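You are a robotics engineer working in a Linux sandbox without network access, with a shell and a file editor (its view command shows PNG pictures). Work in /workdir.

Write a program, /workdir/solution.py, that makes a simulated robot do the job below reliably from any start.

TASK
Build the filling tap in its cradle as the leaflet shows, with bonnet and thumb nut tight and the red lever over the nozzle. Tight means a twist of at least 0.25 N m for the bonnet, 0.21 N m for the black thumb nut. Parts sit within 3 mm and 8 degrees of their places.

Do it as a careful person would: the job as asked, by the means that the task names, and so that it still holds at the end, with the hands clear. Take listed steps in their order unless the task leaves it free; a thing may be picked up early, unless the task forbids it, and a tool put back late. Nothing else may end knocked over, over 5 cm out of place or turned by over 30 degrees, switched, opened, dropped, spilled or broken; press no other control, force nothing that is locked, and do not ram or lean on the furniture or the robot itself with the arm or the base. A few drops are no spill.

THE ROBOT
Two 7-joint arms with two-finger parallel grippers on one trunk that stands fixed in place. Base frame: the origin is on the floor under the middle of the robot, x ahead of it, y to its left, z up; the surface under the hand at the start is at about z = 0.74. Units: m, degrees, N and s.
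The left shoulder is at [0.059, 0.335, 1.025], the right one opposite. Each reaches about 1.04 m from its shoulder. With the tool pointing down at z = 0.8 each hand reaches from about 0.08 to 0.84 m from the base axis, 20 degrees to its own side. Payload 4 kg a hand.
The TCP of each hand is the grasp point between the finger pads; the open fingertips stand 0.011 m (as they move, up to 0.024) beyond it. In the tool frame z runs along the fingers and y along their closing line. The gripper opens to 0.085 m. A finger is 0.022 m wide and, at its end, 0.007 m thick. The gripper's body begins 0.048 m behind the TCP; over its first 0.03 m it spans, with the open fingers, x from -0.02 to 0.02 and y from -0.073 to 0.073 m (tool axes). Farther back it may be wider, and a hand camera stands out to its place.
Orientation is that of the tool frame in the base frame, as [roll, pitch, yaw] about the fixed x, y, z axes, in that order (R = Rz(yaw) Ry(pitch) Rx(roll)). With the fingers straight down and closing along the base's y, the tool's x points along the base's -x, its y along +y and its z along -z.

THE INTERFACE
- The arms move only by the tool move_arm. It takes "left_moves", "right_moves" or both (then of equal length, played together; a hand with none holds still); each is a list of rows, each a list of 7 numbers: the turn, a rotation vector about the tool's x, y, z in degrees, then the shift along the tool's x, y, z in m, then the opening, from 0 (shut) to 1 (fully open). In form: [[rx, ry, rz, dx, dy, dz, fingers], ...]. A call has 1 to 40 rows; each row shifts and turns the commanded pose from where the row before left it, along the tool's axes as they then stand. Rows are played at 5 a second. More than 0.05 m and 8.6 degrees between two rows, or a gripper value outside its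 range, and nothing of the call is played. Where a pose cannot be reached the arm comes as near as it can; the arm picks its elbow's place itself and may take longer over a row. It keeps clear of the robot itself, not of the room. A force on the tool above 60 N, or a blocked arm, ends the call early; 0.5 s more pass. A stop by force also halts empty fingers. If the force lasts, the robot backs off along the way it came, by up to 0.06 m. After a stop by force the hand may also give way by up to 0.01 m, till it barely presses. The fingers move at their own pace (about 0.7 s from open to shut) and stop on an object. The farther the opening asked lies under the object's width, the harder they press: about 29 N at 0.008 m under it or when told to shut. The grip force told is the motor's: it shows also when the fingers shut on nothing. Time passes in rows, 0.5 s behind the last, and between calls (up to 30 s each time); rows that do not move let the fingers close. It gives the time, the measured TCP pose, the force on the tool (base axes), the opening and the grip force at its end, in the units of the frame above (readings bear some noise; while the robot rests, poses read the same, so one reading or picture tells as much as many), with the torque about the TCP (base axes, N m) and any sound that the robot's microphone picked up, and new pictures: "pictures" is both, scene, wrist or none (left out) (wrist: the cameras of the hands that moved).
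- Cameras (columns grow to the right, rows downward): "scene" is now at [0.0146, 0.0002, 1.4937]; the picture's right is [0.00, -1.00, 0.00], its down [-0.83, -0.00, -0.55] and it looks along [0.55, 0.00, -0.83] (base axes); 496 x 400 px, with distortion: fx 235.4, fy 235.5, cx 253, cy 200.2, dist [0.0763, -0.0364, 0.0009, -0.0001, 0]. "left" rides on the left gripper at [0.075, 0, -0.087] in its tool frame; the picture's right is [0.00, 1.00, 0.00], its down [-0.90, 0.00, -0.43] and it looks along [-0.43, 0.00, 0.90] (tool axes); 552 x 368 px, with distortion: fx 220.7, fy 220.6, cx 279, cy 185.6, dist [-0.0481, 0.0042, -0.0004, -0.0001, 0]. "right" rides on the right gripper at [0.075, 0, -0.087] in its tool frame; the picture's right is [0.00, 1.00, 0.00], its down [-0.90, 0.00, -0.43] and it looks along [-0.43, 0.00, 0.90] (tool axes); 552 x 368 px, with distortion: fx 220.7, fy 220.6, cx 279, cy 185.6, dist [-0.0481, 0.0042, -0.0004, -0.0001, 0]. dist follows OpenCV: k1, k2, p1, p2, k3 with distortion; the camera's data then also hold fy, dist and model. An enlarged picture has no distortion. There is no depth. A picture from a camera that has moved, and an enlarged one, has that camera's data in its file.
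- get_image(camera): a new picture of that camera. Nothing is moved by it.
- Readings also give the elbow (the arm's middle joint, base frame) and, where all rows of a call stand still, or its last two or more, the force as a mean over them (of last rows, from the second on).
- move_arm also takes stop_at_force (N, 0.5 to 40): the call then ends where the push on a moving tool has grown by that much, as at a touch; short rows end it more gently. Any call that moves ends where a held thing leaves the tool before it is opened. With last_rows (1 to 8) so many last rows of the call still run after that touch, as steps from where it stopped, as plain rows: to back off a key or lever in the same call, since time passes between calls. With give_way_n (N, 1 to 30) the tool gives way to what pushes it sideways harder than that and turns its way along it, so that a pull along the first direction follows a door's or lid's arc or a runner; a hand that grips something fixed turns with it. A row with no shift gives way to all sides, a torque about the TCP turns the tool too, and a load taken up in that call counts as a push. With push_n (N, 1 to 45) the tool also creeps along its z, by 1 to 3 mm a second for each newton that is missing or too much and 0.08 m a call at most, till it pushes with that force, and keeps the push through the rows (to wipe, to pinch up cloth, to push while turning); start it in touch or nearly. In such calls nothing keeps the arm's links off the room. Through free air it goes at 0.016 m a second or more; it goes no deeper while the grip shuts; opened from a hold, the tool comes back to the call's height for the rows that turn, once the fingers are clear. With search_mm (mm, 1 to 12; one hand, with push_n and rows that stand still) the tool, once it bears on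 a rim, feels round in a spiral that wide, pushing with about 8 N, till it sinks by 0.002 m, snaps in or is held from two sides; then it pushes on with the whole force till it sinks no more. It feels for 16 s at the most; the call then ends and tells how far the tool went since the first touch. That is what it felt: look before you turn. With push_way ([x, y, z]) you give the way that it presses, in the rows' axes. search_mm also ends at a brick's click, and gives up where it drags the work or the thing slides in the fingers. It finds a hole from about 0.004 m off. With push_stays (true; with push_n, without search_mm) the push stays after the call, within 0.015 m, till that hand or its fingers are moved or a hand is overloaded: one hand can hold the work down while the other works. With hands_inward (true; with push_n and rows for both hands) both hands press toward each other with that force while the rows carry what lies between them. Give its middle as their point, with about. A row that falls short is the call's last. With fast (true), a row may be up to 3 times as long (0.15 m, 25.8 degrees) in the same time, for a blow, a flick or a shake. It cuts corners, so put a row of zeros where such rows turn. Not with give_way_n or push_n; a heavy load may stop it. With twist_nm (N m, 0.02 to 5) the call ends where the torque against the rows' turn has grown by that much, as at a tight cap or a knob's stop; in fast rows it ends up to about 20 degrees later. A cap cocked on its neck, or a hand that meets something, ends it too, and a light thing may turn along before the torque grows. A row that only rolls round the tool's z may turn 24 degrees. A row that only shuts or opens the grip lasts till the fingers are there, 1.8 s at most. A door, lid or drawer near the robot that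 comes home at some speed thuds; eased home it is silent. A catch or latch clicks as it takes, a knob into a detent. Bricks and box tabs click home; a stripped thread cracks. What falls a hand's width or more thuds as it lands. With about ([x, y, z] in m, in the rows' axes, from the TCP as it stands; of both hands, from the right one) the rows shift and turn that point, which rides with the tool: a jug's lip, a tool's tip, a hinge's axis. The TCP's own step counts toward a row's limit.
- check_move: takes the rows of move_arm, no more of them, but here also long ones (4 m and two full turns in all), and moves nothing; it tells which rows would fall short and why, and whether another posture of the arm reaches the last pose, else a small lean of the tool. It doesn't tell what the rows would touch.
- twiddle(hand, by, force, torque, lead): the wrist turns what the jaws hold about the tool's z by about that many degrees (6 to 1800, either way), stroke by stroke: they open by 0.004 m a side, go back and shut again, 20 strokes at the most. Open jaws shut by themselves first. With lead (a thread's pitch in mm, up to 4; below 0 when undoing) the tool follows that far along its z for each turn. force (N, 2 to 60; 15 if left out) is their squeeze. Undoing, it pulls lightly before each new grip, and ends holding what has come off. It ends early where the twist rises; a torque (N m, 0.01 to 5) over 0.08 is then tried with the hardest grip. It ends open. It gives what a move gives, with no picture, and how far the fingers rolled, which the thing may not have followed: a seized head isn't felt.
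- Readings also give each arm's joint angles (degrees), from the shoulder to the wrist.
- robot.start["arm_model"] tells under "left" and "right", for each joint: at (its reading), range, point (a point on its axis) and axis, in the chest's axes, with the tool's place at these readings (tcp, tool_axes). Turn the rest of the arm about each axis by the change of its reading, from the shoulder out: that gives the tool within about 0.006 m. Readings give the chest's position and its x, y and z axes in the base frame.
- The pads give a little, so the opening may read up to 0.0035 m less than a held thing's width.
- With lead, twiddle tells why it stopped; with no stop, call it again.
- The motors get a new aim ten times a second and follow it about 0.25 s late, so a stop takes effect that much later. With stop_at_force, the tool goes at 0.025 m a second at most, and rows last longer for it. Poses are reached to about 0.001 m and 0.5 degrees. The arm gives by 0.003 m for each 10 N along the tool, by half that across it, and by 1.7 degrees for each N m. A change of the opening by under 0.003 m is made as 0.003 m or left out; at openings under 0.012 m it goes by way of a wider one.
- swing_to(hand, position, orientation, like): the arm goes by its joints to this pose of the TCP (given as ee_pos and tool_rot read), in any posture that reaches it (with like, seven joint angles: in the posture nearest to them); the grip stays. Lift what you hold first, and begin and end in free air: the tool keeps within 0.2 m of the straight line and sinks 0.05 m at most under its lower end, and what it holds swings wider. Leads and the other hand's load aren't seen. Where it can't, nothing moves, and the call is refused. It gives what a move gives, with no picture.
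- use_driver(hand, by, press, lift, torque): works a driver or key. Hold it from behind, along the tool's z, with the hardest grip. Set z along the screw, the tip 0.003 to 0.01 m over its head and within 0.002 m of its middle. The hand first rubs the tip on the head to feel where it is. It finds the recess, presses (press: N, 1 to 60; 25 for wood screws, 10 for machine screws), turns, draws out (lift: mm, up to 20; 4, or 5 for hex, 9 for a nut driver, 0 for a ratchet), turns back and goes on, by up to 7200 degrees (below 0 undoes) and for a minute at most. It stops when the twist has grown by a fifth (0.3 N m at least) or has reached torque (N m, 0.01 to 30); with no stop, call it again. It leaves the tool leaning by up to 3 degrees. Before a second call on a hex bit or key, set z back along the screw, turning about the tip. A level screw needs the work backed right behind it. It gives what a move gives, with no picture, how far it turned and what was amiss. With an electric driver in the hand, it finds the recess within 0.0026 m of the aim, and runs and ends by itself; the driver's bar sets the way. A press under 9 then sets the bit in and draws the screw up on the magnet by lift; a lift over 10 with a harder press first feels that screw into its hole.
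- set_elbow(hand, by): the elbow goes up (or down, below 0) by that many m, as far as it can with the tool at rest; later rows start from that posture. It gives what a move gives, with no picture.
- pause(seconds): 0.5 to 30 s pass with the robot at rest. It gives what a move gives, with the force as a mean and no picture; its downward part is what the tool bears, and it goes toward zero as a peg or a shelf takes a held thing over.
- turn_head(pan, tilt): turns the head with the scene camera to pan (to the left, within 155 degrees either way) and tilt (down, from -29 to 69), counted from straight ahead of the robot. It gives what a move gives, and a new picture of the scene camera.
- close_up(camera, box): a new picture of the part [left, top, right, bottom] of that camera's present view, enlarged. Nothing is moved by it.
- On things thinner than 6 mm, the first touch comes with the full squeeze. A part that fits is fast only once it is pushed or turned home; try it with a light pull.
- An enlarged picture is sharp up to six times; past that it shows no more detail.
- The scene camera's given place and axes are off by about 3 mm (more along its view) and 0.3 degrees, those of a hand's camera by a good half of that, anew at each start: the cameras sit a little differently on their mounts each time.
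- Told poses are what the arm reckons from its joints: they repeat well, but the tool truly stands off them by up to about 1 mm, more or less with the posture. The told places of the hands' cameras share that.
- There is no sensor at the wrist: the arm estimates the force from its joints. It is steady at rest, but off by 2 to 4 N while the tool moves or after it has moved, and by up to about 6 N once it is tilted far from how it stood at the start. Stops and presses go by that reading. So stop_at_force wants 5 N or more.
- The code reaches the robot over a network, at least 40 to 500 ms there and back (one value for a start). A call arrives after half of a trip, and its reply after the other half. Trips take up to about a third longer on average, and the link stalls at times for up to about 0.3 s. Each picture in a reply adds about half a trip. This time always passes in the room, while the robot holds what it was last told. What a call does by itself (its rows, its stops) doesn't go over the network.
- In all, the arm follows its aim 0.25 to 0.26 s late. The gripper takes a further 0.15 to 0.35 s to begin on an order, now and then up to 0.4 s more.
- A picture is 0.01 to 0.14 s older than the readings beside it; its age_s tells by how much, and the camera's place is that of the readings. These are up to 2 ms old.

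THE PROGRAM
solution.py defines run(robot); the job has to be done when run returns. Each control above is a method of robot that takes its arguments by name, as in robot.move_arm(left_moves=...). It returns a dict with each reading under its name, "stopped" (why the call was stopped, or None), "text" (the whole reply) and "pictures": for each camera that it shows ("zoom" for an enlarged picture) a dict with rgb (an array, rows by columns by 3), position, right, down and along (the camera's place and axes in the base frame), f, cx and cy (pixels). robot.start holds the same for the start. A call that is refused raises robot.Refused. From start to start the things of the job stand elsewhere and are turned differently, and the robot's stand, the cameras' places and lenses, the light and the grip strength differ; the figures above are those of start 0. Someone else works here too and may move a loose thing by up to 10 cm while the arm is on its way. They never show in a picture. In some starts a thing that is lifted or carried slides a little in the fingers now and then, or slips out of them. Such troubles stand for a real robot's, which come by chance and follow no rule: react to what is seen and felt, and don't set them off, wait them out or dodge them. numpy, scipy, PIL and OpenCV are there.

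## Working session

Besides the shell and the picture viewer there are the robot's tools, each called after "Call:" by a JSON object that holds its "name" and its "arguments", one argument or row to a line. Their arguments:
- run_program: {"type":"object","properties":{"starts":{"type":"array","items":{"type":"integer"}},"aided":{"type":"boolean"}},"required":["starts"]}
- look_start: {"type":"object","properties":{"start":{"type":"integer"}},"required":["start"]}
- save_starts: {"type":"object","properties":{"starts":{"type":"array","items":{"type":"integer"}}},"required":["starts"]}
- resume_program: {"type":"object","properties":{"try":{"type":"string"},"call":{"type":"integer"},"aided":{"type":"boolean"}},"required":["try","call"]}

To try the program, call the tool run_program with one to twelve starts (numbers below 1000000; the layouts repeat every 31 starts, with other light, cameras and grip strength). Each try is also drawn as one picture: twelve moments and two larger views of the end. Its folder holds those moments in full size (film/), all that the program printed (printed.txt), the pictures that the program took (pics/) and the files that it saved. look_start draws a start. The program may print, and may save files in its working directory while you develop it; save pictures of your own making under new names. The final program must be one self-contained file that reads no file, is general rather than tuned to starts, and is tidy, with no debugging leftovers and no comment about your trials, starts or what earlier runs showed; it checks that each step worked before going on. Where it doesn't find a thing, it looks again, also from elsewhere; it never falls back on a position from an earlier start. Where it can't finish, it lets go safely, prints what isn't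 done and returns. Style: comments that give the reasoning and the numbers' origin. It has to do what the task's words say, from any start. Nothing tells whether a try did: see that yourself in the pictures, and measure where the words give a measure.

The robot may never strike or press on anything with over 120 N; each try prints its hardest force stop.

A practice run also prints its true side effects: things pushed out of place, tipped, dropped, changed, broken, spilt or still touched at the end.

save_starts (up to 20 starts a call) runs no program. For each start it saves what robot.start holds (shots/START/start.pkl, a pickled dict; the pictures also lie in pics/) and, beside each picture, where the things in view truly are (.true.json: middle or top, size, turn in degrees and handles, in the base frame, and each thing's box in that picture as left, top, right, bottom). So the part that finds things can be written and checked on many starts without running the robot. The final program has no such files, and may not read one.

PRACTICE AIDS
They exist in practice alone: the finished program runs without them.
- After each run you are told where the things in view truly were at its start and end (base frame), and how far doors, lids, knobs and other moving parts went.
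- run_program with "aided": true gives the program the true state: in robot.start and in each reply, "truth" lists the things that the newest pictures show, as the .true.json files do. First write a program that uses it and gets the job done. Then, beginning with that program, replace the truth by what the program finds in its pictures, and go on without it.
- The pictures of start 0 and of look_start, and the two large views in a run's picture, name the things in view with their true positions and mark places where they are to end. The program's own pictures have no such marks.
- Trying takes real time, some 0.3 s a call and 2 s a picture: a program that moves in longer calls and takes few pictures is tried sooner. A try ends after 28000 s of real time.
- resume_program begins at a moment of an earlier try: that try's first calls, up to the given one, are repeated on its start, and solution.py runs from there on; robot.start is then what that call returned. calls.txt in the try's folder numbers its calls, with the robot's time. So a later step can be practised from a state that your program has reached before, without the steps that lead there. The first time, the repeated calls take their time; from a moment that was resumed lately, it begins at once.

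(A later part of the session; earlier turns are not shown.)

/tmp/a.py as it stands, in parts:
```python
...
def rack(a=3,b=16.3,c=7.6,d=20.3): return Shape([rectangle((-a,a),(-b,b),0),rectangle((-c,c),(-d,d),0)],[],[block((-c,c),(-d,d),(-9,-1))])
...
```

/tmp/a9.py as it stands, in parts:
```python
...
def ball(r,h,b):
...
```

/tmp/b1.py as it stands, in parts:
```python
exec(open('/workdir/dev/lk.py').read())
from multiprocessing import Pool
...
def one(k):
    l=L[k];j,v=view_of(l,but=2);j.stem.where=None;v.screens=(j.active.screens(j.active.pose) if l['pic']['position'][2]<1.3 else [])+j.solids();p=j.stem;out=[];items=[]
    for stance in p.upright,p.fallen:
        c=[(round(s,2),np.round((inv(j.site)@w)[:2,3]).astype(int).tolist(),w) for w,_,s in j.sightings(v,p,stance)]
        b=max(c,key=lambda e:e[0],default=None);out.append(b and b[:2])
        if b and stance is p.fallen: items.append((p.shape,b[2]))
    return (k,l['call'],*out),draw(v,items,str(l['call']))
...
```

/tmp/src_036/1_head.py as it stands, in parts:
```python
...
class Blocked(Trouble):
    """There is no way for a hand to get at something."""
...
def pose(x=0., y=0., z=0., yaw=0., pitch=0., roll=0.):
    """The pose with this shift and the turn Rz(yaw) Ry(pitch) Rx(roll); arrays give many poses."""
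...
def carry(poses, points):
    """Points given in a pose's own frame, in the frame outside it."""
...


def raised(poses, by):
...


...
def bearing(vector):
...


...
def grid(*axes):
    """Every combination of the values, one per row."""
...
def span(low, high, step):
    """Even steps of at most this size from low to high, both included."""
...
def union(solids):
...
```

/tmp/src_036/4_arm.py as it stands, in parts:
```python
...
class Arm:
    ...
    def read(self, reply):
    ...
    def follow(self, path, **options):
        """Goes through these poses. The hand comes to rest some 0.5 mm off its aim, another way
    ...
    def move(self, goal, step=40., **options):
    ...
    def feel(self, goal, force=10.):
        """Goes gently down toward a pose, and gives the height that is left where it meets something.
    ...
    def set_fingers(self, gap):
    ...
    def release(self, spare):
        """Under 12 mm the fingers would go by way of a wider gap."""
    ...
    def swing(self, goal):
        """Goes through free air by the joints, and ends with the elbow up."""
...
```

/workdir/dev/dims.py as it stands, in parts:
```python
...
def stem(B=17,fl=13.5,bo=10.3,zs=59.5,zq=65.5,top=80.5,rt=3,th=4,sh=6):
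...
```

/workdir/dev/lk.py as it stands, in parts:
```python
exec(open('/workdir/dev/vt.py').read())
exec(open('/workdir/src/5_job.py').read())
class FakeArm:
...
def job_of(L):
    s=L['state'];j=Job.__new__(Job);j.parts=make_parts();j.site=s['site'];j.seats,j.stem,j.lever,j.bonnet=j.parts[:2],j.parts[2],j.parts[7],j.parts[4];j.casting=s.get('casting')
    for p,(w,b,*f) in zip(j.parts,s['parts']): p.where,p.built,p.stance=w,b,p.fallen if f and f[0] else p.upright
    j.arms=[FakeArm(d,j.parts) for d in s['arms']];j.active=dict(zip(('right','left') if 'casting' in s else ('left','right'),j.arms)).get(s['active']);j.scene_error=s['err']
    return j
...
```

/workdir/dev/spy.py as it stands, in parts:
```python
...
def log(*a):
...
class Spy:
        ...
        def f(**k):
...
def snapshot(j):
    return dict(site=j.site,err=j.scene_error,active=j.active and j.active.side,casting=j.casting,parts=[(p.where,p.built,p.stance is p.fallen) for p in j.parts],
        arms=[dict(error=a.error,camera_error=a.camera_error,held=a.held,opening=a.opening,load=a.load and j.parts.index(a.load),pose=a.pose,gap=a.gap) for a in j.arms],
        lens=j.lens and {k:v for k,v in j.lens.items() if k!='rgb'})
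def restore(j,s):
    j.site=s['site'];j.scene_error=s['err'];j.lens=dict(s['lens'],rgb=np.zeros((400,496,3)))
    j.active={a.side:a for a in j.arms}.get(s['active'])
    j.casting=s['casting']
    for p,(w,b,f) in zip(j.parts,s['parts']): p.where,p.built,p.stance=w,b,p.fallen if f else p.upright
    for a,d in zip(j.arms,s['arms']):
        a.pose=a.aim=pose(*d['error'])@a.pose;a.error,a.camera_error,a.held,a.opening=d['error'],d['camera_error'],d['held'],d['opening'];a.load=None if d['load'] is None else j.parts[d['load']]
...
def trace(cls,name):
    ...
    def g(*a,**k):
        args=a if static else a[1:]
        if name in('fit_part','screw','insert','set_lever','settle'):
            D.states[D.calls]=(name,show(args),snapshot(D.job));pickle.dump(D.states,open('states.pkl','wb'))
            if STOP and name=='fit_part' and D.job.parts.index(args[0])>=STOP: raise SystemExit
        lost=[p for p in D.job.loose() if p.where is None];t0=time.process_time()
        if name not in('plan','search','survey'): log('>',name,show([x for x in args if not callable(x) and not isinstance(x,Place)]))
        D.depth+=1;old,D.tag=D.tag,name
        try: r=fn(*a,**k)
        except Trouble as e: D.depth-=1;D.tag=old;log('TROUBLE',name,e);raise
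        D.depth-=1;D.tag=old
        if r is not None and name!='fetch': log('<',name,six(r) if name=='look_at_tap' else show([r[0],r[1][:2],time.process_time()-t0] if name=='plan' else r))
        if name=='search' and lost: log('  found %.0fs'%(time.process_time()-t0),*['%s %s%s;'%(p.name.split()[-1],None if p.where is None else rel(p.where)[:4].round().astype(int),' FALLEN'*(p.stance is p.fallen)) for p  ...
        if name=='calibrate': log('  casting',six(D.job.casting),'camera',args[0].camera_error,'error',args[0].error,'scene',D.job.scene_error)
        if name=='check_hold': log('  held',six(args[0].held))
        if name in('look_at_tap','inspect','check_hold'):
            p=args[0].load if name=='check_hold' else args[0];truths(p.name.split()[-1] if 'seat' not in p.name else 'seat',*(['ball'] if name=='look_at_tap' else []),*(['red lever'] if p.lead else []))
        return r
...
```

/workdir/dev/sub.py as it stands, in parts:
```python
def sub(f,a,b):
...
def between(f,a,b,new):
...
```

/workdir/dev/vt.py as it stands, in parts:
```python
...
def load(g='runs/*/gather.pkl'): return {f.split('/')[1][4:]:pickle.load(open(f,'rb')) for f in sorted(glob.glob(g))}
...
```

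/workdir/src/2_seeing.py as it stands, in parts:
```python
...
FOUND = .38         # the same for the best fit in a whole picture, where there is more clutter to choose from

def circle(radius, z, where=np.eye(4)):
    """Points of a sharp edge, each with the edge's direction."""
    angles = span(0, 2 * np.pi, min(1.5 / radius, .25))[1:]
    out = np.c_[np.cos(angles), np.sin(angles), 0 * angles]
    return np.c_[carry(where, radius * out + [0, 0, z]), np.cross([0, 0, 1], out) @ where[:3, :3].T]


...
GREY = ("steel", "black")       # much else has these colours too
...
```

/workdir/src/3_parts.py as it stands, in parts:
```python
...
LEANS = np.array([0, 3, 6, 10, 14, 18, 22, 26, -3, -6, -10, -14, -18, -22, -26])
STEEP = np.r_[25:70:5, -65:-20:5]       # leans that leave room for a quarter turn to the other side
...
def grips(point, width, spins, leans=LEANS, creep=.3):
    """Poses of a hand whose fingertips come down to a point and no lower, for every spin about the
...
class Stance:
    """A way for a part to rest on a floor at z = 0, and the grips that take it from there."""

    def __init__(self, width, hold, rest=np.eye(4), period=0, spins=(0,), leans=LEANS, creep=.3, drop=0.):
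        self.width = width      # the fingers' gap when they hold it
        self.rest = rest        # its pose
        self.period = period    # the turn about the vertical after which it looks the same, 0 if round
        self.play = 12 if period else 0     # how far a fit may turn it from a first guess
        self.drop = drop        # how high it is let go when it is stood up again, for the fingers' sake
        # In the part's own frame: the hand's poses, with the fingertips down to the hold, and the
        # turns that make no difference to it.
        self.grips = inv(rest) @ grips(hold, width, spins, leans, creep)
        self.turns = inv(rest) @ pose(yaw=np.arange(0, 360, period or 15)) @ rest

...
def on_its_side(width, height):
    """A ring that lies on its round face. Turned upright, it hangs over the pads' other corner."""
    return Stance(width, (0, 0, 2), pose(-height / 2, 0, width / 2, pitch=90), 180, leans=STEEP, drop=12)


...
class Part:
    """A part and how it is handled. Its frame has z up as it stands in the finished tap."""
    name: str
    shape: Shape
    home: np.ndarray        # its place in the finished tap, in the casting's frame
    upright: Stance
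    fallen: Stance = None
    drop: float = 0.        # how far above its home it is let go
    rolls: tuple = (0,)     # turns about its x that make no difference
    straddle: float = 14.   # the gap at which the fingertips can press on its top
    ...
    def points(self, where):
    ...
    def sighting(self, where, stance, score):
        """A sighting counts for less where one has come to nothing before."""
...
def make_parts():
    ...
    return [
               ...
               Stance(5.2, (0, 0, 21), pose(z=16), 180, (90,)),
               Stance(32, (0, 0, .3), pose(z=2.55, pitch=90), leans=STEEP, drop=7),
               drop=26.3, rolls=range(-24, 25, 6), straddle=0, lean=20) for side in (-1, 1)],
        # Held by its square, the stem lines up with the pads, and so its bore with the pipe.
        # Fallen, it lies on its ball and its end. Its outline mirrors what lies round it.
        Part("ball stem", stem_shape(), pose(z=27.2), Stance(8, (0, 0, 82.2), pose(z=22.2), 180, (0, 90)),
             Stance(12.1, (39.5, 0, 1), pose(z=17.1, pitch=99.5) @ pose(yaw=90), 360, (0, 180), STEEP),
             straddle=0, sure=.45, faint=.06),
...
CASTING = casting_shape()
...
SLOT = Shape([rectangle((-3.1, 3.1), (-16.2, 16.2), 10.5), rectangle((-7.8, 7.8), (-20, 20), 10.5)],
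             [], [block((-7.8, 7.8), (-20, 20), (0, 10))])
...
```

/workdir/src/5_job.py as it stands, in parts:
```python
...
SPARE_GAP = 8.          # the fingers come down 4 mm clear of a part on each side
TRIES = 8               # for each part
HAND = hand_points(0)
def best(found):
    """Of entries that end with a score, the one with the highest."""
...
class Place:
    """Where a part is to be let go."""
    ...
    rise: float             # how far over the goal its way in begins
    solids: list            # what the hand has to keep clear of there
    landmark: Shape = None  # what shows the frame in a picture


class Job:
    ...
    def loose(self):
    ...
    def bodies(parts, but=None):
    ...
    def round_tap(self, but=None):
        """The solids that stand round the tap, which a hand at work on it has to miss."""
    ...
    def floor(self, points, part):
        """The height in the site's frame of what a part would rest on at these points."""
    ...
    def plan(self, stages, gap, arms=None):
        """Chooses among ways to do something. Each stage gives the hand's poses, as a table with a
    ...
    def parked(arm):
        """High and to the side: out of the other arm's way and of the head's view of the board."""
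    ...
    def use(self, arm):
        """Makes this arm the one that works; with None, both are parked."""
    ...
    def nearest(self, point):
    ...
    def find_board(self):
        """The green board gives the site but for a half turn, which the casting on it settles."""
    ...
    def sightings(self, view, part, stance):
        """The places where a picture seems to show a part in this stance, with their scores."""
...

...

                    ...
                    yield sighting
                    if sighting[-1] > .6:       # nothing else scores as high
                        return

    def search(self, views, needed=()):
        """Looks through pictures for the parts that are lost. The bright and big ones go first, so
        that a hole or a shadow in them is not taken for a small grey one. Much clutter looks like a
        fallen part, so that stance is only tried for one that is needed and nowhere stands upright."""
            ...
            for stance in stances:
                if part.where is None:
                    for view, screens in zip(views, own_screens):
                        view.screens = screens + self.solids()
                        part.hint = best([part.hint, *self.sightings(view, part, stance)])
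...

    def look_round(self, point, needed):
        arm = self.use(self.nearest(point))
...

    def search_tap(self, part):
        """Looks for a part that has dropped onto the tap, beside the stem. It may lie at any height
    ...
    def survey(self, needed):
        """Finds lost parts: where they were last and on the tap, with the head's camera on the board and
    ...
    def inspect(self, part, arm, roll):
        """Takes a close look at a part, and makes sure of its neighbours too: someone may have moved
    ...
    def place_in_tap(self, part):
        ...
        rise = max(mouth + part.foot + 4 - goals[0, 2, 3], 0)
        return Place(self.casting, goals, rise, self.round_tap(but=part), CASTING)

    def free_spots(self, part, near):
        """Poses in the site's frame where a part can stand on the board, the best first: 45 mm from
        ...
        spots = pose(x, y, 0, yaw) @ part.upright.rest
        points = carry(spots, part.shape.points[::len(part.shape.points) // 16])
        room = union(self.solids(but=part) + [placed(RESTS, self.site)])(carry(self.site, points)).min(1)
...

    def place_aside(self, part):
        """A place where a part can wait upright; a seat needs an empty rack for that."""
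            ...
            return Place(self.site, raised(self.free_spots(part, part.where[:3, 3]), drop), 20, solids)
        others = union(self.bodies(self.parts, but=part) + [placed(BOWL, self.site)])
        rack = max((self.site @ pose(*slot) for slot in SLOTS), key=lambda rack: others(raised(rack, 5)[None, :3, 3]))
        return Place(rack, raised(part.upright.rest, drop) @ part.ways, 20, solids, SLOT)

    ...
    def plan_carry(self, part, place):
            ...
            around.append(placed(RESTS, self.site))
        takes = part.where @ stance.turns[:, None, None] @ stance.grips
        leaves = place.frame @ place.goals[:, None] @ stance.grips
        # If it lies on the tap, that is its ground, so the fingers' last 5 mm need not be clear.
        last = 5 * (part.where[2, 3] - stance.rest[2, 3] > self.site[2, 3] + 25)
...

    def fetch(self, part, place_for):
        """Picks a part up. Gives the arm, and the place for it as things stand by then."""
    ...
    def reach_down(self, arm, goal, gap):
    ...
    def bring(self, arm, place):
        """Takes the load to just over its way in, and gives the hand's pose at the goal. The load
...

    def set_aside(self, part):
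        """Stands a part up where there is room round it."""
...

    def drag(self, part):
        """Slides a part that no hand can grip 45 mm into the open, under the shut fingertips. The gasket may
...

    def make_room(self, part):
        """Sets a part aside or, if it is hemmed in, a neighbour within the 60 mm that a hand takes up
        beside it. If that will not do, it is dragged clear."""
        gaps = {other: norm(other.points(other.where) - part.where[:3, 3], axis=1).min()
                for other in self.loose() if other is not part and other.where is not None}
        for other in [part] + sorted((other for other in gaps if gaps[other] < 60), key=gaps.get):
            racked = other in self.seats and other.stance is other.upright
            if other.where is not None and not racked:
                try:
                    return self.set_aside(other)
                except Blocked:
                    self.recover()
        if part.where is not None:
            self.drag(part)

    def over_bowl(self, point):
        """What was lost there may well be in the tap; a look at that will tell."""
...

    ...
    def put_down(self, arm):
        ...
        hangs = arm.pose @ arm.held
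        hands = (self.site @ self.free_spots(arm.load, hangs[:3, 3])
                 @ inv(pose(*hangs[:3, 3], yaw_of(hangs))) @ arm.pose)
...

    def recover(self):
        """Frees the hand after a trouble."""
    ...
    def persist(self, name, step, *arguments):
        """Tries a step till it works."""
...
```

View /tmp/m.png

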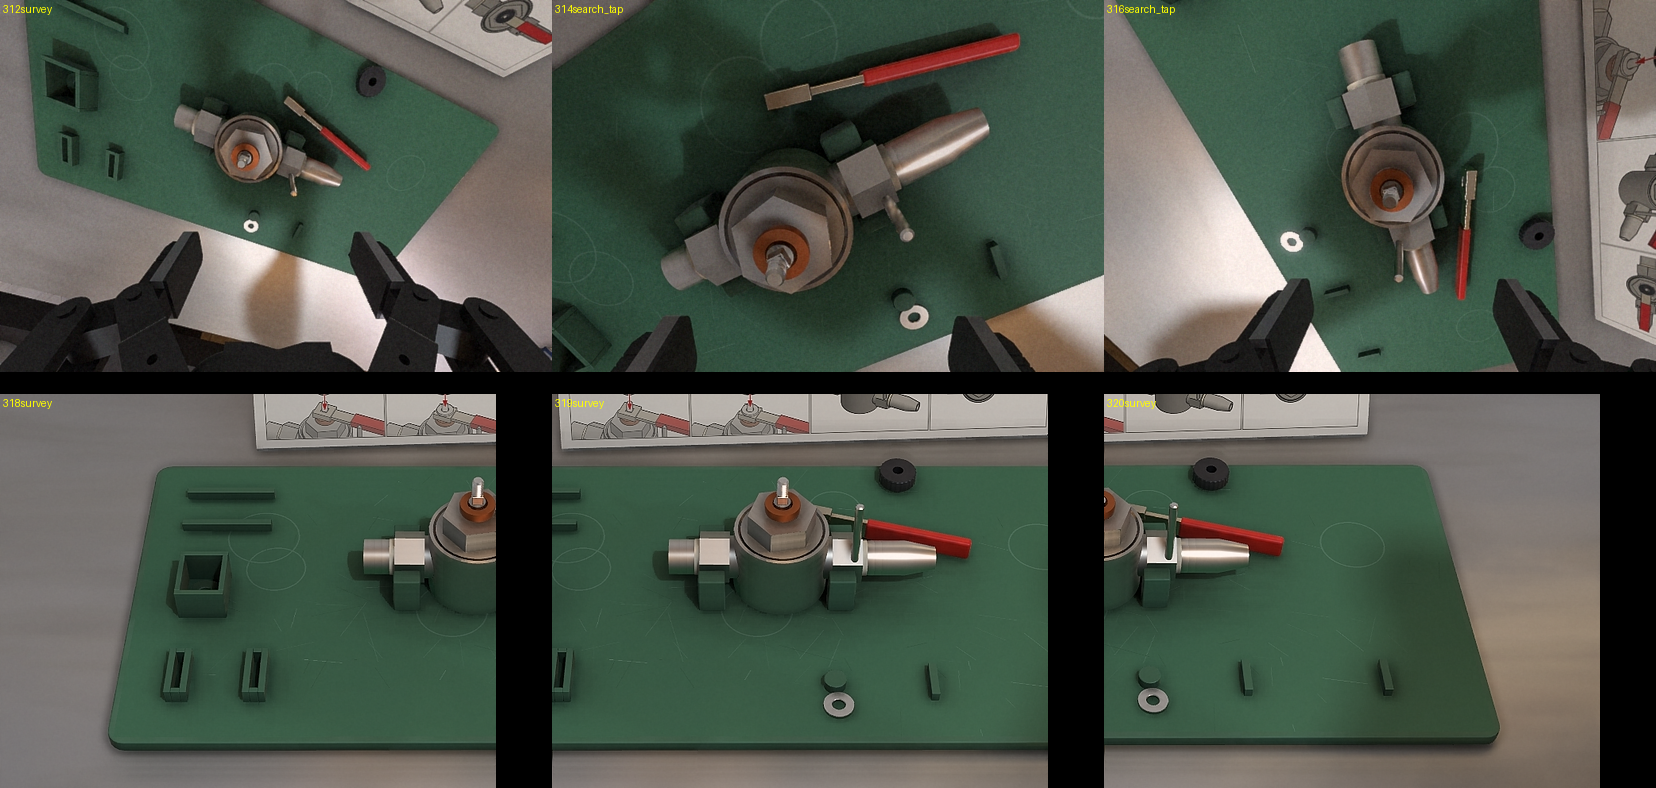

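```bash
cd /workdir; cp -r src /tmp/src_039; cat dev/sub.py; cat > /tmp/e1.py <<'E'
exec(open('/workdir/dev/sub.py').read())
P='src/3_parts.py';J='src/5_job.py'
sub(P,'''    def __init__(self, width, hold, rest=np.eye(4), period=0, spins=(0,), leans=LEANS, creep=.3, drop=0.):''',
'''    def __init__(self, width, hold, rest=np.eye(4), period=0, spins=(0,), creep=.3, drop=0.):''')
sub(P,'''        # In the part's own frame: the hand's poses, with the fingertips down to the hold, and the
        # turns that make no difference to it.
        self.grips = inv(rest) @ grips(hold, width, spins, leans, creep)
''','''        # In the part's own frame: the hand's poses with the fingertips down to the hold, those for standing
        # it up, and the turns that make no difference to it.
        self.grips, self.steep_grips = (inv(rest) @ grips(hold, width, spins, leans, creep) for leans in (LEANS, STEEP))
''')
sub(P,'''    return Stance(width, (0, 0, 2), pose(-height / 2, 0, width / 2, pitch=90), 180, leans=STEEP, drop=12)''',
'''    return [Stance(width, (0, 0, 2), pose(-height / 2, 0, width / 2, pitch=90), 180, drop=12)]''')
sub(P,'''    fallen: Stance = None
''','''    fallen: list = ()       # its other stances
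''')
sub(P,'''               Stance(32, (0, 0, .3), pose(z=2.55, pitch=90), leans=STEEP, drop=7),''','''               [Stance(32, (0, 0, .3), pose(z=2.55, pitch=90), drop=7)],''')
sub(P,'''        # Fallen, it lies on its ball and its end. Its outline mirrors what lies round it.''','''        # Fallen, it lies on its end and on the round or a flat of its ball. Its outline mirrors what lies round it.''')
sub(P,'''             Stance(12.1, (39.5, 0, 1), pose(z=17.1, pitch=99.5) @ pose(yaw=90), 360, (0, 180), STEEP),''',
'''             [Stance(12.1, (39.5, 0, 1), rest, 360, (0, 180))
              for rest in (pose(z=17.1, pitch=99.5) @ pose(yaw=90), pose(z=14.9, pitch=98))],''')
sub(J,'''    solids: list            # what the hand has to keep clear of there
''','''    solids: list            # what the hand has to keep clear of there
    stance: Stance          # how the part rests there
''')
between(J,'''        that a hole or a shadow in them is not taken for a small grey one.''','''    def look_round(''','''        that a hole or a shadow in them is not taken for a small grey one. Much clutter looks like a fallen
        ring, so that is only sought when it is needed and nowhere stands upright. The stem, though, looks
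        much the same standing or lying, so its best stance wins."""
        own_screens = [view.screens for view in views]
        lost = [part for part in self.loose() if part.where is None]
        for part in sorted(lost, key=lambda part: (part.shape.colour in GREY, -part.shape.radius)):
            for stance in [part.upright, *(part.fallen if part in needed else [])]:
                if part.hint[-1] <= (CERTAIN if part is self.stem else FOUND) or stance is part.upright:
                    for view, screens in zip(views, own_screens):
                        view.screens = screens + self.solids()
                        part.hint = best([part.hint, *self.sightings(view, part, stance)])
            if part.hint[-1] > FOUND:
                part.where, part.stance, _ = part.hint

''')
sub(J,'''                    if sighting[-1] > .6:       # nothing else scores as high''','''                    if sighting[-1] > CERTAIN:''')
sub('src/2_seeing.py','''

def circle(''','''CERTAIN = .6        # the score that nothing but the thing itself reaches


def circle(''')
sub(J,'''        return Place(self.casting, goals, rise, self.round_tap(but=part), CASTING)''','''        return Place(self.casting, goals, rise, self.round_tap(but=part), part.upright, CASTING)''')
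between(J,'''    def free_spots(''','''        points = carry(spots, part.shape.points''','''    def free_spots(self, part, stance, near):
        """Poses in the site's frame where a part can rest on the board, the best first: 45 mm from everything
        else will do, and then the nearer the better. A fallen one points its top at the robot, from where
        a hand can lean in to stand it up."""
        yaws = span(-180, 165, 15) if stance is part.upright else bearing(inv(self.site)[:3, 3]) + span(-30, 30, 15)
        x, y, yaw = grid(span(-235, 265, 20), span(-130, 110, 20), yaws).T
        spots = pose(x, y, 0, yaw) @ stance.rest
''')
between(J,'''    def place_aside(''','''        others = union(self.bodies(self.parts, but=part)''','''    def place_aside(self, part, stand_up):
        """A place where a part can wait, upright or as it lies; an upright seat needs an empty rack."""
        stance, drop = (part.upright, part.stance.drop) if stand_up else (part.stance, 0)
        solids = self.solids(but=part)
        if not (stand_up and part in self.seats):
            return Place(self.site, raised(self.free_spots(part, stance, part.where[:3, 3]), drop), 20, solids, stance)
''')
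sub(J,'''@ part.ways, 20, solids, SLOT)''','''@ part.ways, 20, solids, stance, SLOT)''')
sub(J,'''        takes = part.where @ stance.turns[:, None, None] @ stance.grips
        leaves = place.frame @ place.goals[:, None] @ stance.grips
''','''        hands = stance.grips if place.stance is stance else stance.steep_grips
        takes = part.where @ stance.turns[:, None, None] @ hands
        leaves = place.frame @ place.goals[:, None] @ hands
''')
between(J,'''    def set_aside(''','''    def drag(''','''    def set_aside(self, part, stand_up):
        """Puts a part where there is room round it."""
        arm, place = self.fetch(part, lambda part: self.place_aside(part, stand_up))
        down = self.bring(arm, place)
        arm.feel(raised(down, -3))      # far enough for it to touch down, whatever the errors
        arm.release(12)
        part.where, part.stance = raised(down @ arm.held, -part.stance.drop * stand_up), place.stance

''')
between(J,'''    def make_room(''','''    def over_bowl(''','''    def make_room(self, part):
        """Stands a part up in the open, or else takes it there as it lies. If it is hemmed in, the same is tried
        with the neighbours within the 60 mm that a hand takes up beside it. Failing that, it is dragged clear."""
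        gaps = {other: norm(other.points(other.where) - part.where[:3, 3], axis=1).min()
                for other in self.loose() if other is not part and other.where is not None}
        for other in [part] + sorted((other for other in gaps if gaps[other] < 60), key=gaps.get):
            for stand_up in [True, False] if other.stance in other.fallen else [True] * (other not in self.seats):
                if other.where is not None:
                    try:
                        return self.set_aside(other, stand_up)
                    except Blocked:
                        self.recover()
        if part.where is not None:
            self.drag(part)

''')
sub(J,'''self.free_spots(arm.load, hangs[:3, 3])''','''self.free_spots(arm.load, arm.load.upright, hangs[:3, 3])''')
sub(J,'''                if part.where is None:
                    self.search_tap(part)
''','''                # A slip shows when the hand has gone up to 150 mm further. The stem is too tall to lie on the tap.
                if part.where is None and norm(part.last[:2] - self.site[:2, 3]) < 250 and part is not self.stem:
                    self.search_tap(part)
''')
sub(J,'''TRIES = 8               # for each part''','''TRIES = 12              # for each part''')
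# dev tools
sub('dev/spy.py','''(p.where,p.built,p.stance is p.fallen)''','''(p.where,p.built,[p.upright,*p.fallen].index(p.stance))''')
sub('dev/spy.py','''w,b,p.fallen if f else p.upright''','''w,b,[p.upright,*p.fallen][f]''')
sub('dev/spy.py','''' FALLEN'*(p.stance is p.fallen)''','''' FALLEN'*[p.upright,*p.fallen].index(p.stance)''')
sub('dev/lk.py','''p.fallen if f and f[0] else p.upright''','''[p.upright,*p.fallen][f[0] if f else 0]''')
E
python3 /tmp/e1.py && ./mk.sh && grep -n "fallen" src/*.py dev/drop.py; sed -n 9,14p src/2_seeing.py; sed -n '/def search(/,/def look_round/p' src/5_job.py
sed -i 's/for stance in p.upright,p.fallen:/for stance in p.upright,*p.fallen:/; s/stance is p.fallen/stance is p.fallen[1]/; s/(round(s,2),/(round(float(s),2),/' /tmp/b1.py; python3 /tmp/b1.py
```

```text
def sub(f,a,b):
    f='/workdir/'+f;s=open(f).read(); assert s.count(a)==1,(f,a,s.count(a)); open(f,'w').write(s.replace(a,b))
def between(f,a,b,new):
    f='/workdir/'+f;s=open(f).read(); assert s.count(a)==1,(f,a,s.count(a)); i=s.index(a); j=s.index(b,i+1) if b else len(s); open(f,'w').write(s[:i]+new+s[j:])
1670 solution.py
src/3_parts.py:117:    fallen: list = ()       # its other stances
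src/5_job.py:263:        that a hole or a shadow in them is not taken for a small grey one. Much clutter looks like a fallen
src/5_job.py:269:            for stance in [part.upright, *(part.fallen if part in needed else [])]:
src/5_job.py:378:        else will do, and then the nearer the better. A fallen one points its top at the robot, from where
src/5_job.py:574:            for stand_up in [True, False] if other.stance in other.fallen else [True] * (other not in self.seats):
TABLE_GUESS = 740.  # the table's height as told; each hand feels for the true one
CLUTTER = .25       # the score that mere clutter reaches near a given place
SEEN = .33          # the score from which a fit counts
FOUND = .38         # the same for the best fit in a whole picture, where there is more clutter to choose from
CERTAIN = .6        # the score that nothing but the thing itself reaches

    def search(self, views, needed=()):
        """Looks through pictures for the parts that are lost. The bright and big ones go first, so
        that a hole or a shadow in them is not taken for a small grey one. Much clutter looks like a fallen
        ring, so that is only sought when it is needed and nowhere stands upright. The stem, though, looks
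        much the same standing or lying, so its best stance wins."""
        own_screens = [view.screens for view in views]
        lost = [part for part in self.loose() if part.where is None]
        for part in sorted(lost, key=lambda part: (part.shape.colour in GREY, -part.shape.radius)):
            for stance in [part.upright, *(part.fallen if part in needed else [])]:
                if part.hint[-1] <= (CERTAIN if part is self.stem else FOUND) or stance is part.upright:
                    for view, screens in zip(views, own_screens):
                        view.screens = screens + self.solids()
                        part.hint = best([part.hint, *self.sightings(view, part, stance)])
            if part.hint[-1] > FOUND:
                part.where, part.stance, _ = part.hint

    def look_round(self, point, needed):
33 89 None (0.42, [-396, -145]) (0.36, [-396, -144])
37 102 (0.41, [-388, -150]) (0.5, [-390, -154]) (0.42, [-390, -154])
43 112 (0.31, [-388, -145]) (0.54, [-390, -155]) (0.46, [-390, -156])
47 125 (0.41, [-385, -172]) (0.45, [-386, -181]) (0.51, [-385, -181])
53 135 None (0.45, [-386, -181]) (0.5, [-386, -181])
57 148 (0.49, [-380, -192]) (0.44, [-392, -188]) (0.42, [-383, -198])
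63 158 None (0.38, [-383, -197]) (0.39, [-383, -198])
71 172 None (0.17, [144, -95]) None
79 186 None (0.21, [142, -92]) None
92 211 (0.46, [-385, -219]) (0.42, [-387, -220]) (0.47, [-386, -227])
98 221 None (0.42, [-391, -223]) (0.44, [-386, -227])
```

```bash
cd /workdir; python3 - <<'E'
exec(open('/workdir/dev/sub.py').read())
sub('src/5_job.py','''else FOUND) or stance is part.upright:''','''else FOUND):''')
sub('src/2_seeing.py','''thing itself reaches

''','''thing itself reaches


''') if 'reaches\n\n\n' not in open('/workdir/src/2_seeing.py').read() else None
E
sed -n 12,18p src/2_seeing.py; cat /tmp/a6.py; cat /tmp/a1b.py
```

```text
FOUND = .38         # the same for the best fit in a whole picture, where there is more clutter to choose from
CERTAIN = .6        # the score that nothing but the thing itself reaches


def circle(radius, z, where=np.eye(4)):
    """Points of a sharp edge, each with the edge's direction."""
    angles = span(0, 2 * np.pi, min(1.5 / radius, .25))[1:]
exec(open('/workdir/dev/lk.py').read())
from multiprocessing import Pool
R=pickle.load(open('/tmp/stemset.pkl','rb'))
def one(i):
    r=R[i];l=r['look'];j,v=view_of(l,but=2);v.screens=(j.active.screens(j.active.pose) if l['pic']['position'][2]<1.3 else [])+j.solids();p=j.stem;C=[]
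    t0=time.time()
    for stance in p.upright,p.fallen:
        C+=[(w,stance is p.fallen,s) for w,_,s in j.sightings(v,p,stance)]
    return dict(r,cands=C,dt=time.time()-t0)
with Pool(2) as p: R2=p.map(one,range(len(R)),1)
pickle.dump(R2,open('/tmp/stemset2.pkl','wb'));print(np.mean([r['dt'] for r in R2]))
exec(open('/workdir/dev/lk.py').read())
R=pickle.load(open('/tmp/stemset2.pkl','rb'))
import collections
by=collections.defaultdict(list)
for i,r in enumerate(R):
    t=r['true'];lying=tilt_of(t)>30
    scene=r['look']['pic']['position'][2]>1.3
    site=r['look']['state']['site']
    tr=[s for w,f,s in r['cands'] if f==lying and norm(w[:2,3]-t[:2,3])<10 and (not lying or w[:3,2]@t[:3,2]>.95)]
    fa=[(s,f,np.round((inv(site)@w)[:2,3]).astype(int).tolist()) for w,f,s in r['cands'] if not(f==lying and norm(w[:2,3]-t[:2,3])<10 and (not lying or w[:3,2]@t[:3,2]>.95))]
    fu=max([x for x in fa if not x[1]],default=None);ff=max([x for x in fa if x[1]],default=None)
    by[r['run']].append('%d%s T%s U%s F%s'%(i,'s' if scene else 'h','%.2f'%max(tr) if tr else '-','%.2f%s'%(fu[0],fu[2]) if fu and fu[0]>.3 else '-','%.2f%s'%(ff[0],ff[2]) if ff and ff[0]>.3 else '-'))
    by[r['run']+'t']=['lying' if lying else 'up',np.round((inv(site)@t)[:3,3]).tolist()]
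for k in by:
    if not k.endswith('t'): print(k,by[k+'t'],' | '.join(x for x in by[k] if not x.endswith('T- U- F-')))
```

```bash
cd /workdir; sed -i 's/p.upright,p.fallen:/p.upright,*p.fallen:/; s/stance is p.fallen/stance in p.fallen/' /tmp/a6.py; time python3 /tmp/a6.py; python3 /tmp/a1b.py | cut -c1-260
```

```text
Still running in the background as job /tmp/bash_jobs.1000/6e7cd1a03f53 (pid 13075).
```

```bash
cd /workdir; cat > dev/xw.py <<'E'

def xwork(self):
    for arm in self.arms: arm.swing(self.parked(arm))
    self.site = self.find_board()
    for arm in self.arms: self.persist("cal", self.calibrate, arm)
    self.persist("search", self.survey, self.parts)
    if self.stem.stance is not self.stem.upright:
        _sa=Job.set_aside;n=[0]
        def sa(s,part,up):
            if up and part is s.stem and not n[0]: n[0]=1;raise Blocked('test')
            return _sa(s,part,up)
        Job.set_aside=sa
        for part in self.parts[:3]: self.persist(part.name,self.fit_part,part)
        return
    W=self.parts[8]
    self.persist('aside',lambda:(self.survey([W]),self.set_aside(W,True)))
    V=[(l,d,st) for l in (0,3,10,20) for d,st in ((0,0),(3,0),(7,0),(3,1))]
    rng=np.random.default_rng(int(self.site[0,3]*10));res=[]
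    for k in list(rng.permutation(len(V)))*2:
        lean,depth,step=V[k]
        try:
            self.survey([W]);arm=self.use(self.nearest(W.where[:3,3]));self.inspect(W,arm,0)
            at=W.where[:3,3].copy();at[2]=self.site[2,3]+self.floor(W.where[None,:3,3],W)[0]-2
            _,(take,)=self.plan([(grips(at,21.7,np.arange(0,360,15),[lean,-lean],.5),self.solids(but=W))],29.7,[arm])
            self.reach_down(arm,take,29.7);z0=arm.pose[2,3];base=arm.pose
            if depth: arm.follow([raised(base,-depth)])
            f=arm.force[2];aim=raised(base,-depth) if depth else arm.aim
            if step:
                for g in 26,22.7,19.5: arm.aim=aim;arm.set_fingers(g)
            else: arm.aim=aim;arm.set_fingers(0)
            g1=arm.gap;z1=arm.pose[2,3];arm.aim=aim
            arm.follow([raised(base,5),raised(base,15)]);arm.set_fingers(0);arm.follow([raised(base,40),raised(base,15)])
            g2=arm.gap;res.append((lean,depth,step,g2>18));log('RESULT',lean,depth,step,'F %.1f rise %.1f gap %.1f %.1f'%(f,z1-z0,g1,g2))
            if g2>18: arm.move(raised(base,1.5),step=5)
            arm.set_fingers(34)
        except Trouble as e: log('RESULT trouble',e);self.recover()
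    print(sorted(res))
Job.work=xwork
E
```

```text
(no output)
```

```bash
cat /tmp/bash_jobs.1000/6e7cd1a03f53/stdout /tmp/bash_jobs.1000/6e7cd1a03f53/stderr | cut -c1-240
```

```text
8.955685004011377
031_start32 ['up', [186.0, -31.0, 20.0]] 3s T- U- F0.44[-308, -149] | 4s T- U- F0.33[-308, -151] | 11h T- U- F0.43[-307, -152]
031_start33 ['up', [-151.0, -47.0, 20.0]] 12s T0.47 U- F0.35[-152, -43] | 13s T0.44 U- F0.34[-152, -42]
031_start34 ['up', [-253.0, -66.0, 20.0]] 15s T0.52 U0.38[-259, -51] F- | 18h T0.50 U- F0.34[-256, -66] | 19h T0.58 U- F0.35[-255, -66]
031_start35 ['up', [-137.0, -44.0, 20.0]] 21s T0.53 U- F0.36[-139, -39] | 22s T0.52 U- F0.35[-139, -39]
031_start36 ['up', [-96.0, -145.0, 20.0]] 24s T0.49 U- F0.34[-97, -143] | 25s T0.49 U- F0.33[-97, -143]
031_start38 ['up', [-32.0, -95.0, 20.0]] 28s T0.50 U- F0.37[-32, -90] | 29s T0.49 U- F0.35[-33, -90] | 31h T0.41 U- F- | 32h T0.36 U- F0.32[-34, -94]
031_start41 ['up', [-200.0, -15.0, 20.0]] 33s T0.52 U- F0.39[-203, -6]
031_start46 ['up', [-253.0, -111.0, 20.0]] 36s T0.46 U- F0.46[-254, -108] | 40s T0.46 U- F0.47[-254, -108] | 41s T0.45 U- F0.45[-255, -108] | 43s T- U- F0.30[493, -128] | 48h T0.48 U- F-
035_start38 ['up', [-32.0, -95.0, 20.0]] 54s T0.52 U- F0.37[-33, -90] | 55s T0.49 U- F0.34[-32, -90]
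035_start39 ['up', [-103.0, -81.0, 20.0]] 57s T0.50 U- F0.35[-102, -80] | 58s T0.49 U- F0.33[-102, -79]
035_start42 ['up', [-13.0, -89.0, 20.0]] 60s T0.54 U- F0.31[-14, -99] | 61s T0.52 U- F0.30[-18, -89] | 63h T0.52 U- F-
035_start43 ['up', [-234.0, 14.0, 20.0]] 64s T0.53 U- F0.44[-231, 14]
035_start44 ['up', [-61.0, -145.0, 20.0]] 67s T0.57 U- F0.40[-60, -143] | 68s T0.55 U- F0.38[-60, -143]
035_start45 ['up', [-92.0, -124.0, 20.0]] 70s T0.50 U- F- | 71s T0.49 U- F0.31[-92, -124]
035_start47 ['up', [-240.0, -11.0, 20.0]] 73s T0.43 U- F0.35[-239, -11] | 76s T0.44 U- F0.37[-241, -7]
035_start48 ['up', [-109.0, -144.0, 20.0]] 80s T0.55 U- F0.35[-108, -139] | 81s T0.54 U- F0.34[-107, -143]
036_start63 ['up', [185.0, -30.0, 20.0]] 86s T- U- F0.44[-305, -148] | 87s T- U- F0.35[-305, -150]
036_start69 ['up', [-32.0, -96.0, 20.0]] 90s T0.45 U- F0.35[-34, -88] | 91s T0.44 U- F0.32[-32, -90] | 94s T0.41 U- F0.39[-33, -89] | 95s T0.41 U- F0.38[-33, -89] | 98h T0.38 U- F0.30[-31, -98] | 100h T0.42 U0.31[-6, -9] F- | 113s T- U- F0.
036_start71 ['up', [-234.0, -38.0, 20.0]] 115s T0.55 U- F0.37[-236, -35]
036_start73 ['up', [-13.0, -89.0, 20.0]] 118s T0.59 U- F0.38[-13, -85] | 119s T0.56 U- F0.35[-15, -96]
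036_start75 ['up', [-61.0, -145.0, 20.0]] 121s T0.53 U- F0.33[-62, -145] | 122s T0.53 U- F0.34[-63, -145] | 124h T0.54 U0.37[-49, -154] F0.39[-61, -146]
036_start78 ['up', [-240.0, -12.0, 20.0]] 125s T0.43 U- F0.36[-241, -8]
036_start79 ['up', [-109.0, -144.0, 20.0]] 128s T0.54 U- F0.35[-108, -141] | 129s T0.52 U- F0.33[-110, -139]
036_start80 ['lying', [-309.0, -96.0, 7.0]] 134s T0.45 U- F- | 135s T0.37 U- F- | 139h T0.44 U- F- | 146h T0.57 U- F-
036_start81 ['up', [-91.0, -77.0, 20.0]] 147s T0.54 U- F0.39[-93, -71] | 148s T0.51 U- F0.38[-93, -71] | 150h T0.32 U- F-
036_start82 ['up', [-72.0, -110.0, 20.0]] 151s T0.58 U- F0.44[-72, -110] | 152s T0.54 U- F0.44[-72, -109]

real	11m32.634s
user	22m49.102s
sys	0m3.408s
```

```bash
cd /workdir; python3 - <<'E'
exec(open('/workdir/dev/sub.py').read())
J='src/5_job.py'
between(J,'''        that a hole or a shadow in them is not taken for a small grey one.''','''    def look_round(''','''        that a hole or a shadow in them is not taken for a small grey one. Much clutter looks like a fallen
        part, so that is only sought when it is needed and nowhere stands upright. But a lying stem can pass
        for a standing one, so once it has gone astray, its best stance wins."""
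        own_screens = [view.screens for view in views]
        lost = [part for part in self.loose() if part.where is None]
        for part in sorted(lost, key=lambda part: (part.shape.colour in GREY, -part.shape.radius)):
            enough = CERTAIN if part is self.stem and part.last is not None else FOUND
            for stance in [part.upright, *(part.fallen if part in needed else [])]:
                if part.hint[-1] <= enough:
                    for view, screens in zip(views, own_screens):
                        view.screens = screens + self.solids()
                        part.hint = best([part.hint, *self.sightings(view, part, stance)])
            if part.hint[-1] > FOUND:
                part.where, part.stance, _ = part.hint

''')
E
./mk.sh dev/spy.py dev/xw.py
```

```text
1843 solution.py
```

Call:
{"name": "run_program", "arguments": {
  "starts": [43,50,49,63,35]
}}

```text
start 43: the program ran to its end; ended at 1201 s after 551 calls; force stops 1, the hardest at 60 N; side effects: none; picture: runs/040_start43/film.png
truly, at the start (base frame, m): seat ring middle [0.517, 0.175, 0.766], turned -90.0 degrees; seat ring middle [0.517, 0.12, 0.766], turned -90.0 degrees; ball stem middle [0.625, 0.199, 0.8], turned -169.0 degrees; bonnet gasket middle [0.686, 0.155, 0.76], turned -90.0 degrees; stem packing middle [0.553, 0.073, 0.755], turned 74.0 degrees; gland collar middle [0.476, -0.123, 0.753], turned -17.0 degrees; lever washer middle [0.511, -0.075, 0.759], turned -90.0 degrees; red lever middle [0.511, -0.193, 0.762], turned -90.0 degrees; bonnet middle [0.724, -0.164, 0.762], turned 82.0 degrees; black thumb nut middle [0.582, -0.183, 0.756], turned 41.0 degrees; valve casting middle [0.611, -0.051, 0.796], turned -90.0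 degrees; green work board middle [0.601, -0.05, 0.761], turned -90.0 degrees
truly, at the end (base frame, m): seat ring middle [0.517, 0.175, 0.766], turned -90.0 degrees; seat ring middle [0.517, 0.12, 0.766], turned -90.0 degrees; ball stem middle [0.625, 0.199, 0.8], turned -169.0 degrees; bonnet gasket middle [0.686, 0.155, 0.76], turned -90.0 degrees; stem packing middle [0.553, 0.073, 0.755], turned 74.0 degrees; gland collar middle [0.476, -0.123, 0.753], turned -17.0 degrees; lever washer middle [0.509, 0.004, 0.751], turned -74.0 degrees; red lever middle [0.511, -0.193, 0.762], turned -90.0 degrees; bonnet middle [0.724, -0.164, 0.762], turned 82.0 degrees; black thumb nut middle [0.582, -0.183, 0.756], turned 41.0 degrees
[(0, 0, 0, True), (0, 0, 0, True), (0, 3, 0, True), (0, 3, 0, True), (0, 3, 1, True), (0, 3, 1, True), (0, 7, 0, True), (0, 7, 0, True), (3, 0, 0, False), (3, 0, 0, False), (3, 3, 0, False), (3, 3, 0, False), (3, 3, 1, False), (3, 3, 1, False), (3, 7, 0, False), (3, 7, 0, False), (10, 0, 0, False), (10, 0, 0, False), (10, 3, 0, False), (10, 3, 0, False), (10, 3, 1, False), (10, 3, 1, False), (10, 7, 0, False), (10, 7, 0, False), (20, 0, 0, True), (20, 0, 0, True), (20, 3, 0, True), (20, 3, 0, True), (20, 3, 1, False), (20, 3, 1, True), (20, 7, 0, False), (20, 7, 0, True)]
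The tap is built.
calls 551 sim 1201.1 real 2358 built 0

start 50: the program ran to its end; ended at 1089 s after 552 calls; force stops 0; side effects: none; picture: runs/040_start50/film.png
truly, at the start (base frame, m): seat ring middle [0.567, 0.225, 0.766], turned -90.0 degrees; seat ring middle [0.567, 0.17, 0.766], turned -90.0 degrees; ball stem middle [0.584, 0.106, 0.8], turned -170.0 degrees; bonnet gasket middle [0.736, 0.205, 0.76], turned -90.0 degrees; stem packing middle [0.563, -0.247, 0.755], turned -171.0 degrees; gland collar middle [0.7, 0.266, 0.753], turned -43.0 degrees; lever washer middle [0.561, -0.025, 0.759], turned -90.0 degrees; red lever middle [0.561, -0.143, 0.762], turned -90.0 degrees; bonnet middle [0.759, -0.13, 0.762], turned 98.0 degrees; black thumb nut middle [0.751, -0.008, 0.756], turned 119.0 degrees; valve casting middle [0.661, -0.001, 0.796], turned -90.0 degrees; green work board middle [0.651, 0.0, 0.761], turned -90.0 degrees
truly, at the end (base frame, m): seat ring middle [0.567, 0.225, 0.766], turned -90.0 degrees; seat ring middle [0.567, 0.17, 0.766], turned -90.0 degrees; ball stem middle [0.584, 0.106, 0.8], turned -170.0 degrees; bonnet gasket middle [0.736, 0.205, 0.76], turned -90.0 degrees; stem packing middle [0.563, -0.247, 0.755], turned -171.0 degrees; gland collar middle [0.7, 0.266, 0.753], turned -43.0 degrees; lever washer middle [0.617, -0.185, 0.751], turned -120.0 degrees; red lever middle [0.561, -0.143, 0.762], turned -90.0 degrees; bonnet middle [0.759, -0.13, 0.762], turned 98.0 degrees; black thumb nut middle [0.751, -0.008, 0.756], turned 119.0 degrees; blue water sample middle [0.447, -0.745, 0.754], turned -178.0 degrees
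[(0, 0, 0, True), (0, 0, 0, True), (0, 3, 0, True), (0, 3, 0, True), (0, 3, 1, True), (0, 3, 1, True), (0, 7, 0, True), (0, 7, 0, True), (3, 0, 0, False), (3, 0, 0, False), (3, 3, 0, False), (3, 3, 0, False), (3, 3, 1, False), (3, 3, 1, False), (3, 7, 0, False), (3, 7, 0, True), (10, 0, 0, False), (10, 0, 0, False), (10, 3, 0, False), (10, 3, 0, False), (10, 3, 1, False), (10, 3, 1, False), (10, 7, 0, False), (10, 7, 0, False), (20, 0, 0, True), (20, 0, 0, True), (20, 3, 0, False), (20, 3, 0, True), (20, 3, 1, True), (20, 3, 1, True), (20, 7, 0, True), (20, 7, 0, True)]
The tap is built.
calls 552 sim 1089.3 real 2169 built 0

start 49: the program ran to its end; ended at 425 s after 167 calls; force stops 0; side effects: none; picture: runs/040_start49/film.png
truly, at the start (base frame, m): seat ring middle [0.517, 0.275, 0.766], turned -90.0 degrees; seat ring middle [0.517, 0.22, 0.766], turned -90.0 degrees; ball stem middle [0.515, 0.401, 0.752], turned 0.0 degrees; bonnet gasket middle [0.686, 0.255, 0.76], turned -90.0 degrees; stem packing middle [0.463, 0.149, 0.755], turned 28.0 degrees; gland collar middle [0.509, 0.002, 0.753], turned 148.0 degrees; lever washer middle [0.511, 0.025, 0.759], turned -90.0 degrees; red lever middle [0.511, -0.093, 0.762], turned -90.0 degrees; bonnet middle [0.662, -0.157, 0.762], turned -161.0 degrees; black thumb nut middle [0.696, -0.046, 0.756], turned -13.0 degrees; valve casting middle [0.611, 0.049, 0.796], turned -90.0 degrees; green work board middle [0.601, 0.05, 0.761], turned -90.0 degrees; tap leaflet middle [0.864, 0.053, 0.873], turned -93.0 degrees
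truly, at the end (base frame, m): seat ring middle [0.61, 0.082, 0.777], turned -90.0 degrees; seat ring middle [0.612, 0.048, 0.777], turned -90.0 degrees; ball stem middle [0.611, 0.066, 0.805], turned -90.0 degrees; bonnet gasket middle [0.686, 0.255, 0.76], turned -90.0 degrees; stem packing middle [0.463, 0.149, 0.755], turned 27.0 degrees; gland collar middle [0.509, 0.002, 0.753], turned 148.0 degrees; lever washer middle [0.511, 0.025, 0.759], turned -90.0 degrees; red lever middle [0.511, -0.093, 0.762], turned -90.0 degrees; bonnet middle [0.662, -0.157, 0.762], turned -161.0 degrees; black thumb nut middle [0.696, -0.046, 0.756], turned -13.0 degrees; blue water sample middle [0.396, -0.695, 0.754], turned -178.0 degrees
The ball stem: it slipped out of the fingers.
The ball stem: it slipped out of the fingers.
The tap is built.
calls 167 sim 425.1 real 768 built 3

start 63: the program ran to its end; ended at 327 s after 136 calls; force stops 0; side effects: none; picture: runs/040_start63/film.png
truly, at the start (base frame, m): seat ring middle [0.617, 0.325, 0.766], turned -90.0 degrees; seat ring middle [0.617, 0.27, 0.766], turned -90.0 degrees; ball stem middle [0.561, 0.451, 0.752], turned -1.0 degrees; bonnet gasket middle [0.786, 0.305, 0.76], turned -90.0 degrees; stem packing middle [0.714, 0.36, 0.755], turned 146.0 degrees; gland collar middle [0.67, 0.362, 0.753], turned 76.0 degrees; lever washer middle [0.611, 0.075, 0.759], turned -90.0 degrees; red lever middle [0.611, -0.043, 0.762], turned -90.0 degrees; bonnet middle [0.826, 0.104, 0.762], turned 9.0 degrees; black thumb nut middle [0.812, -0.055, 0.756], turned -7.0 degrees; valve casting middle [0.711, 0.099, 0.796], turned -90.0 degrees; green work board middle [0.701, 0.1, 0.761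], turned -90.0 degrees
truly, at the end (base frame, m): seat ring middle [0.71, 0.098, 0.777], turned -90.0 degrees; seat ring middle [0.71, 0.131, 0.777], turned -90.0 degrees; ball stem middle [0.711, 0.115, 0.805], turned -89.0 degrees; bonnet gasket middle [0.786, 0.305, 0.76], turned -90.0 degrees; stem packing middle [0.714, 0.36, 0.755], turned 146.0 degrees; gland collar middle [0.67, 0.362, 0.753], turned 76.0 degrees; lever washer middle [0.611, 0.075, 0.759], turned -90.0 degrees; red lever middle [0.611, -0.043, 0.762], turned -90.0 degrees; bonnet middle [0.826, 0.104, 0.762], turned 9.0 degrees; black thumb nut middle [0.812, -0.055, 0.756], turned -7.0 degrees; blue water sample middle [0.496, -0.645, 0.754], turned -178.0 degrees; brown sample box left front ear middle [0.409, -0.732, 0.741], turned to -0.0 degrees (shut 90.0, open 0.0)
truly, parts that move: brown sample box left front ear turns from 90 (shut) to 0 (open) degrees: -0 at the start, -0 to -0 on the way, -0 at the end
The tap is built.
calls 136 sim 327.4 real 579 built 3

start 35: the program ran to its end; ended at 725 s after 414 calls; force stops 0; side effects: none; picture: runs/040_start35/film.png
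truly, at the start (base frame, m): seat ring middle [0.517, 0.275, 0.766], turned -90.0 degrees; seat ring middle [0.517, 0.22, 0.766], turned -90.0 degrees; ball stem middle [0.568, 0.202, 0.8], turned 84.0 degrees; bonnet gasket middle [0.686, 0.255, 0.76], turned -90.0 degrees; stem packing middle [0.47, 0.128, 0.755], turned 178.0 degrees; gland collar middle [0.544, 0.049, 0.753], turned 77.0 degrees; lever washer middle [0.511, 0.025, 0.759], turned -90.0 degrees; red lever middle [0.511, -0.093, 0.762], turned -90.0 degrees; bonnet middle [0.719, -0.15, 0.762], turned -12.0 degrees; black thumb nut middle [0.596, -0.155, 0.756], turned -90.0 degrees; valve casting middle [0.611, 0.049, 0.796], turned -90.0 degrees; green work board middle [0.601, 0.05, 0.761], turned -90.0 degrees
truly, at the end (base frame, m): seat ring middle [0.517, 0.275, 0.766], turned -90.0 degrees; seat ring middle [0.517, 0.22, 0.766], turned -90.0 degrees; ball stem middle [0.568, 0.202, 0.8], turned 84.0 degrees; bonnet gasket middle [0.686, 0.255, 0.76], turned -90.0 degrees; stem packing middle [0.47, 0.128, 0.755], turned 178.0 degrees; gland collar middle [0.544, 0.049, 0.753], turned 77.0 degrees; lever washer middle [0.664, 0.056, 0.751], turned -91.0 degrees; red lever middle [0.511, -0.093, 0.762], turned -90.0 degrees; bonnet middle [0.719, -0.15, 0.762], turned -12.0 degrees; black thumb nut middle [0.596, -0.155, 0.756], turned -90.0 degrees; blue water sample middle [0.397, -0.695, 0.754], turned -178.0 degrees
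[(0, 0, 0, True), (0, 3, 0, True), (0, 3, 1, True), (0, 7, 0, True), (3, 0, 0, False), (3, 3, 0, False), (3, 3, 0, False), (3, 7, 0, False), (10, 0, 0, False), (10, 0, 0, False), (10, 3, 0, False), (10, 3, 0, False), (10, 3, 1, False), (10, 3, 1, False), (10, 7, 0, False), (10, 7, 0, True), (20, 0, 0, False), (20, 3, 0, False), (20, 7, 0, False)]
The tap is built.
calls 414 sim 724.7 real 1351 built 0
```

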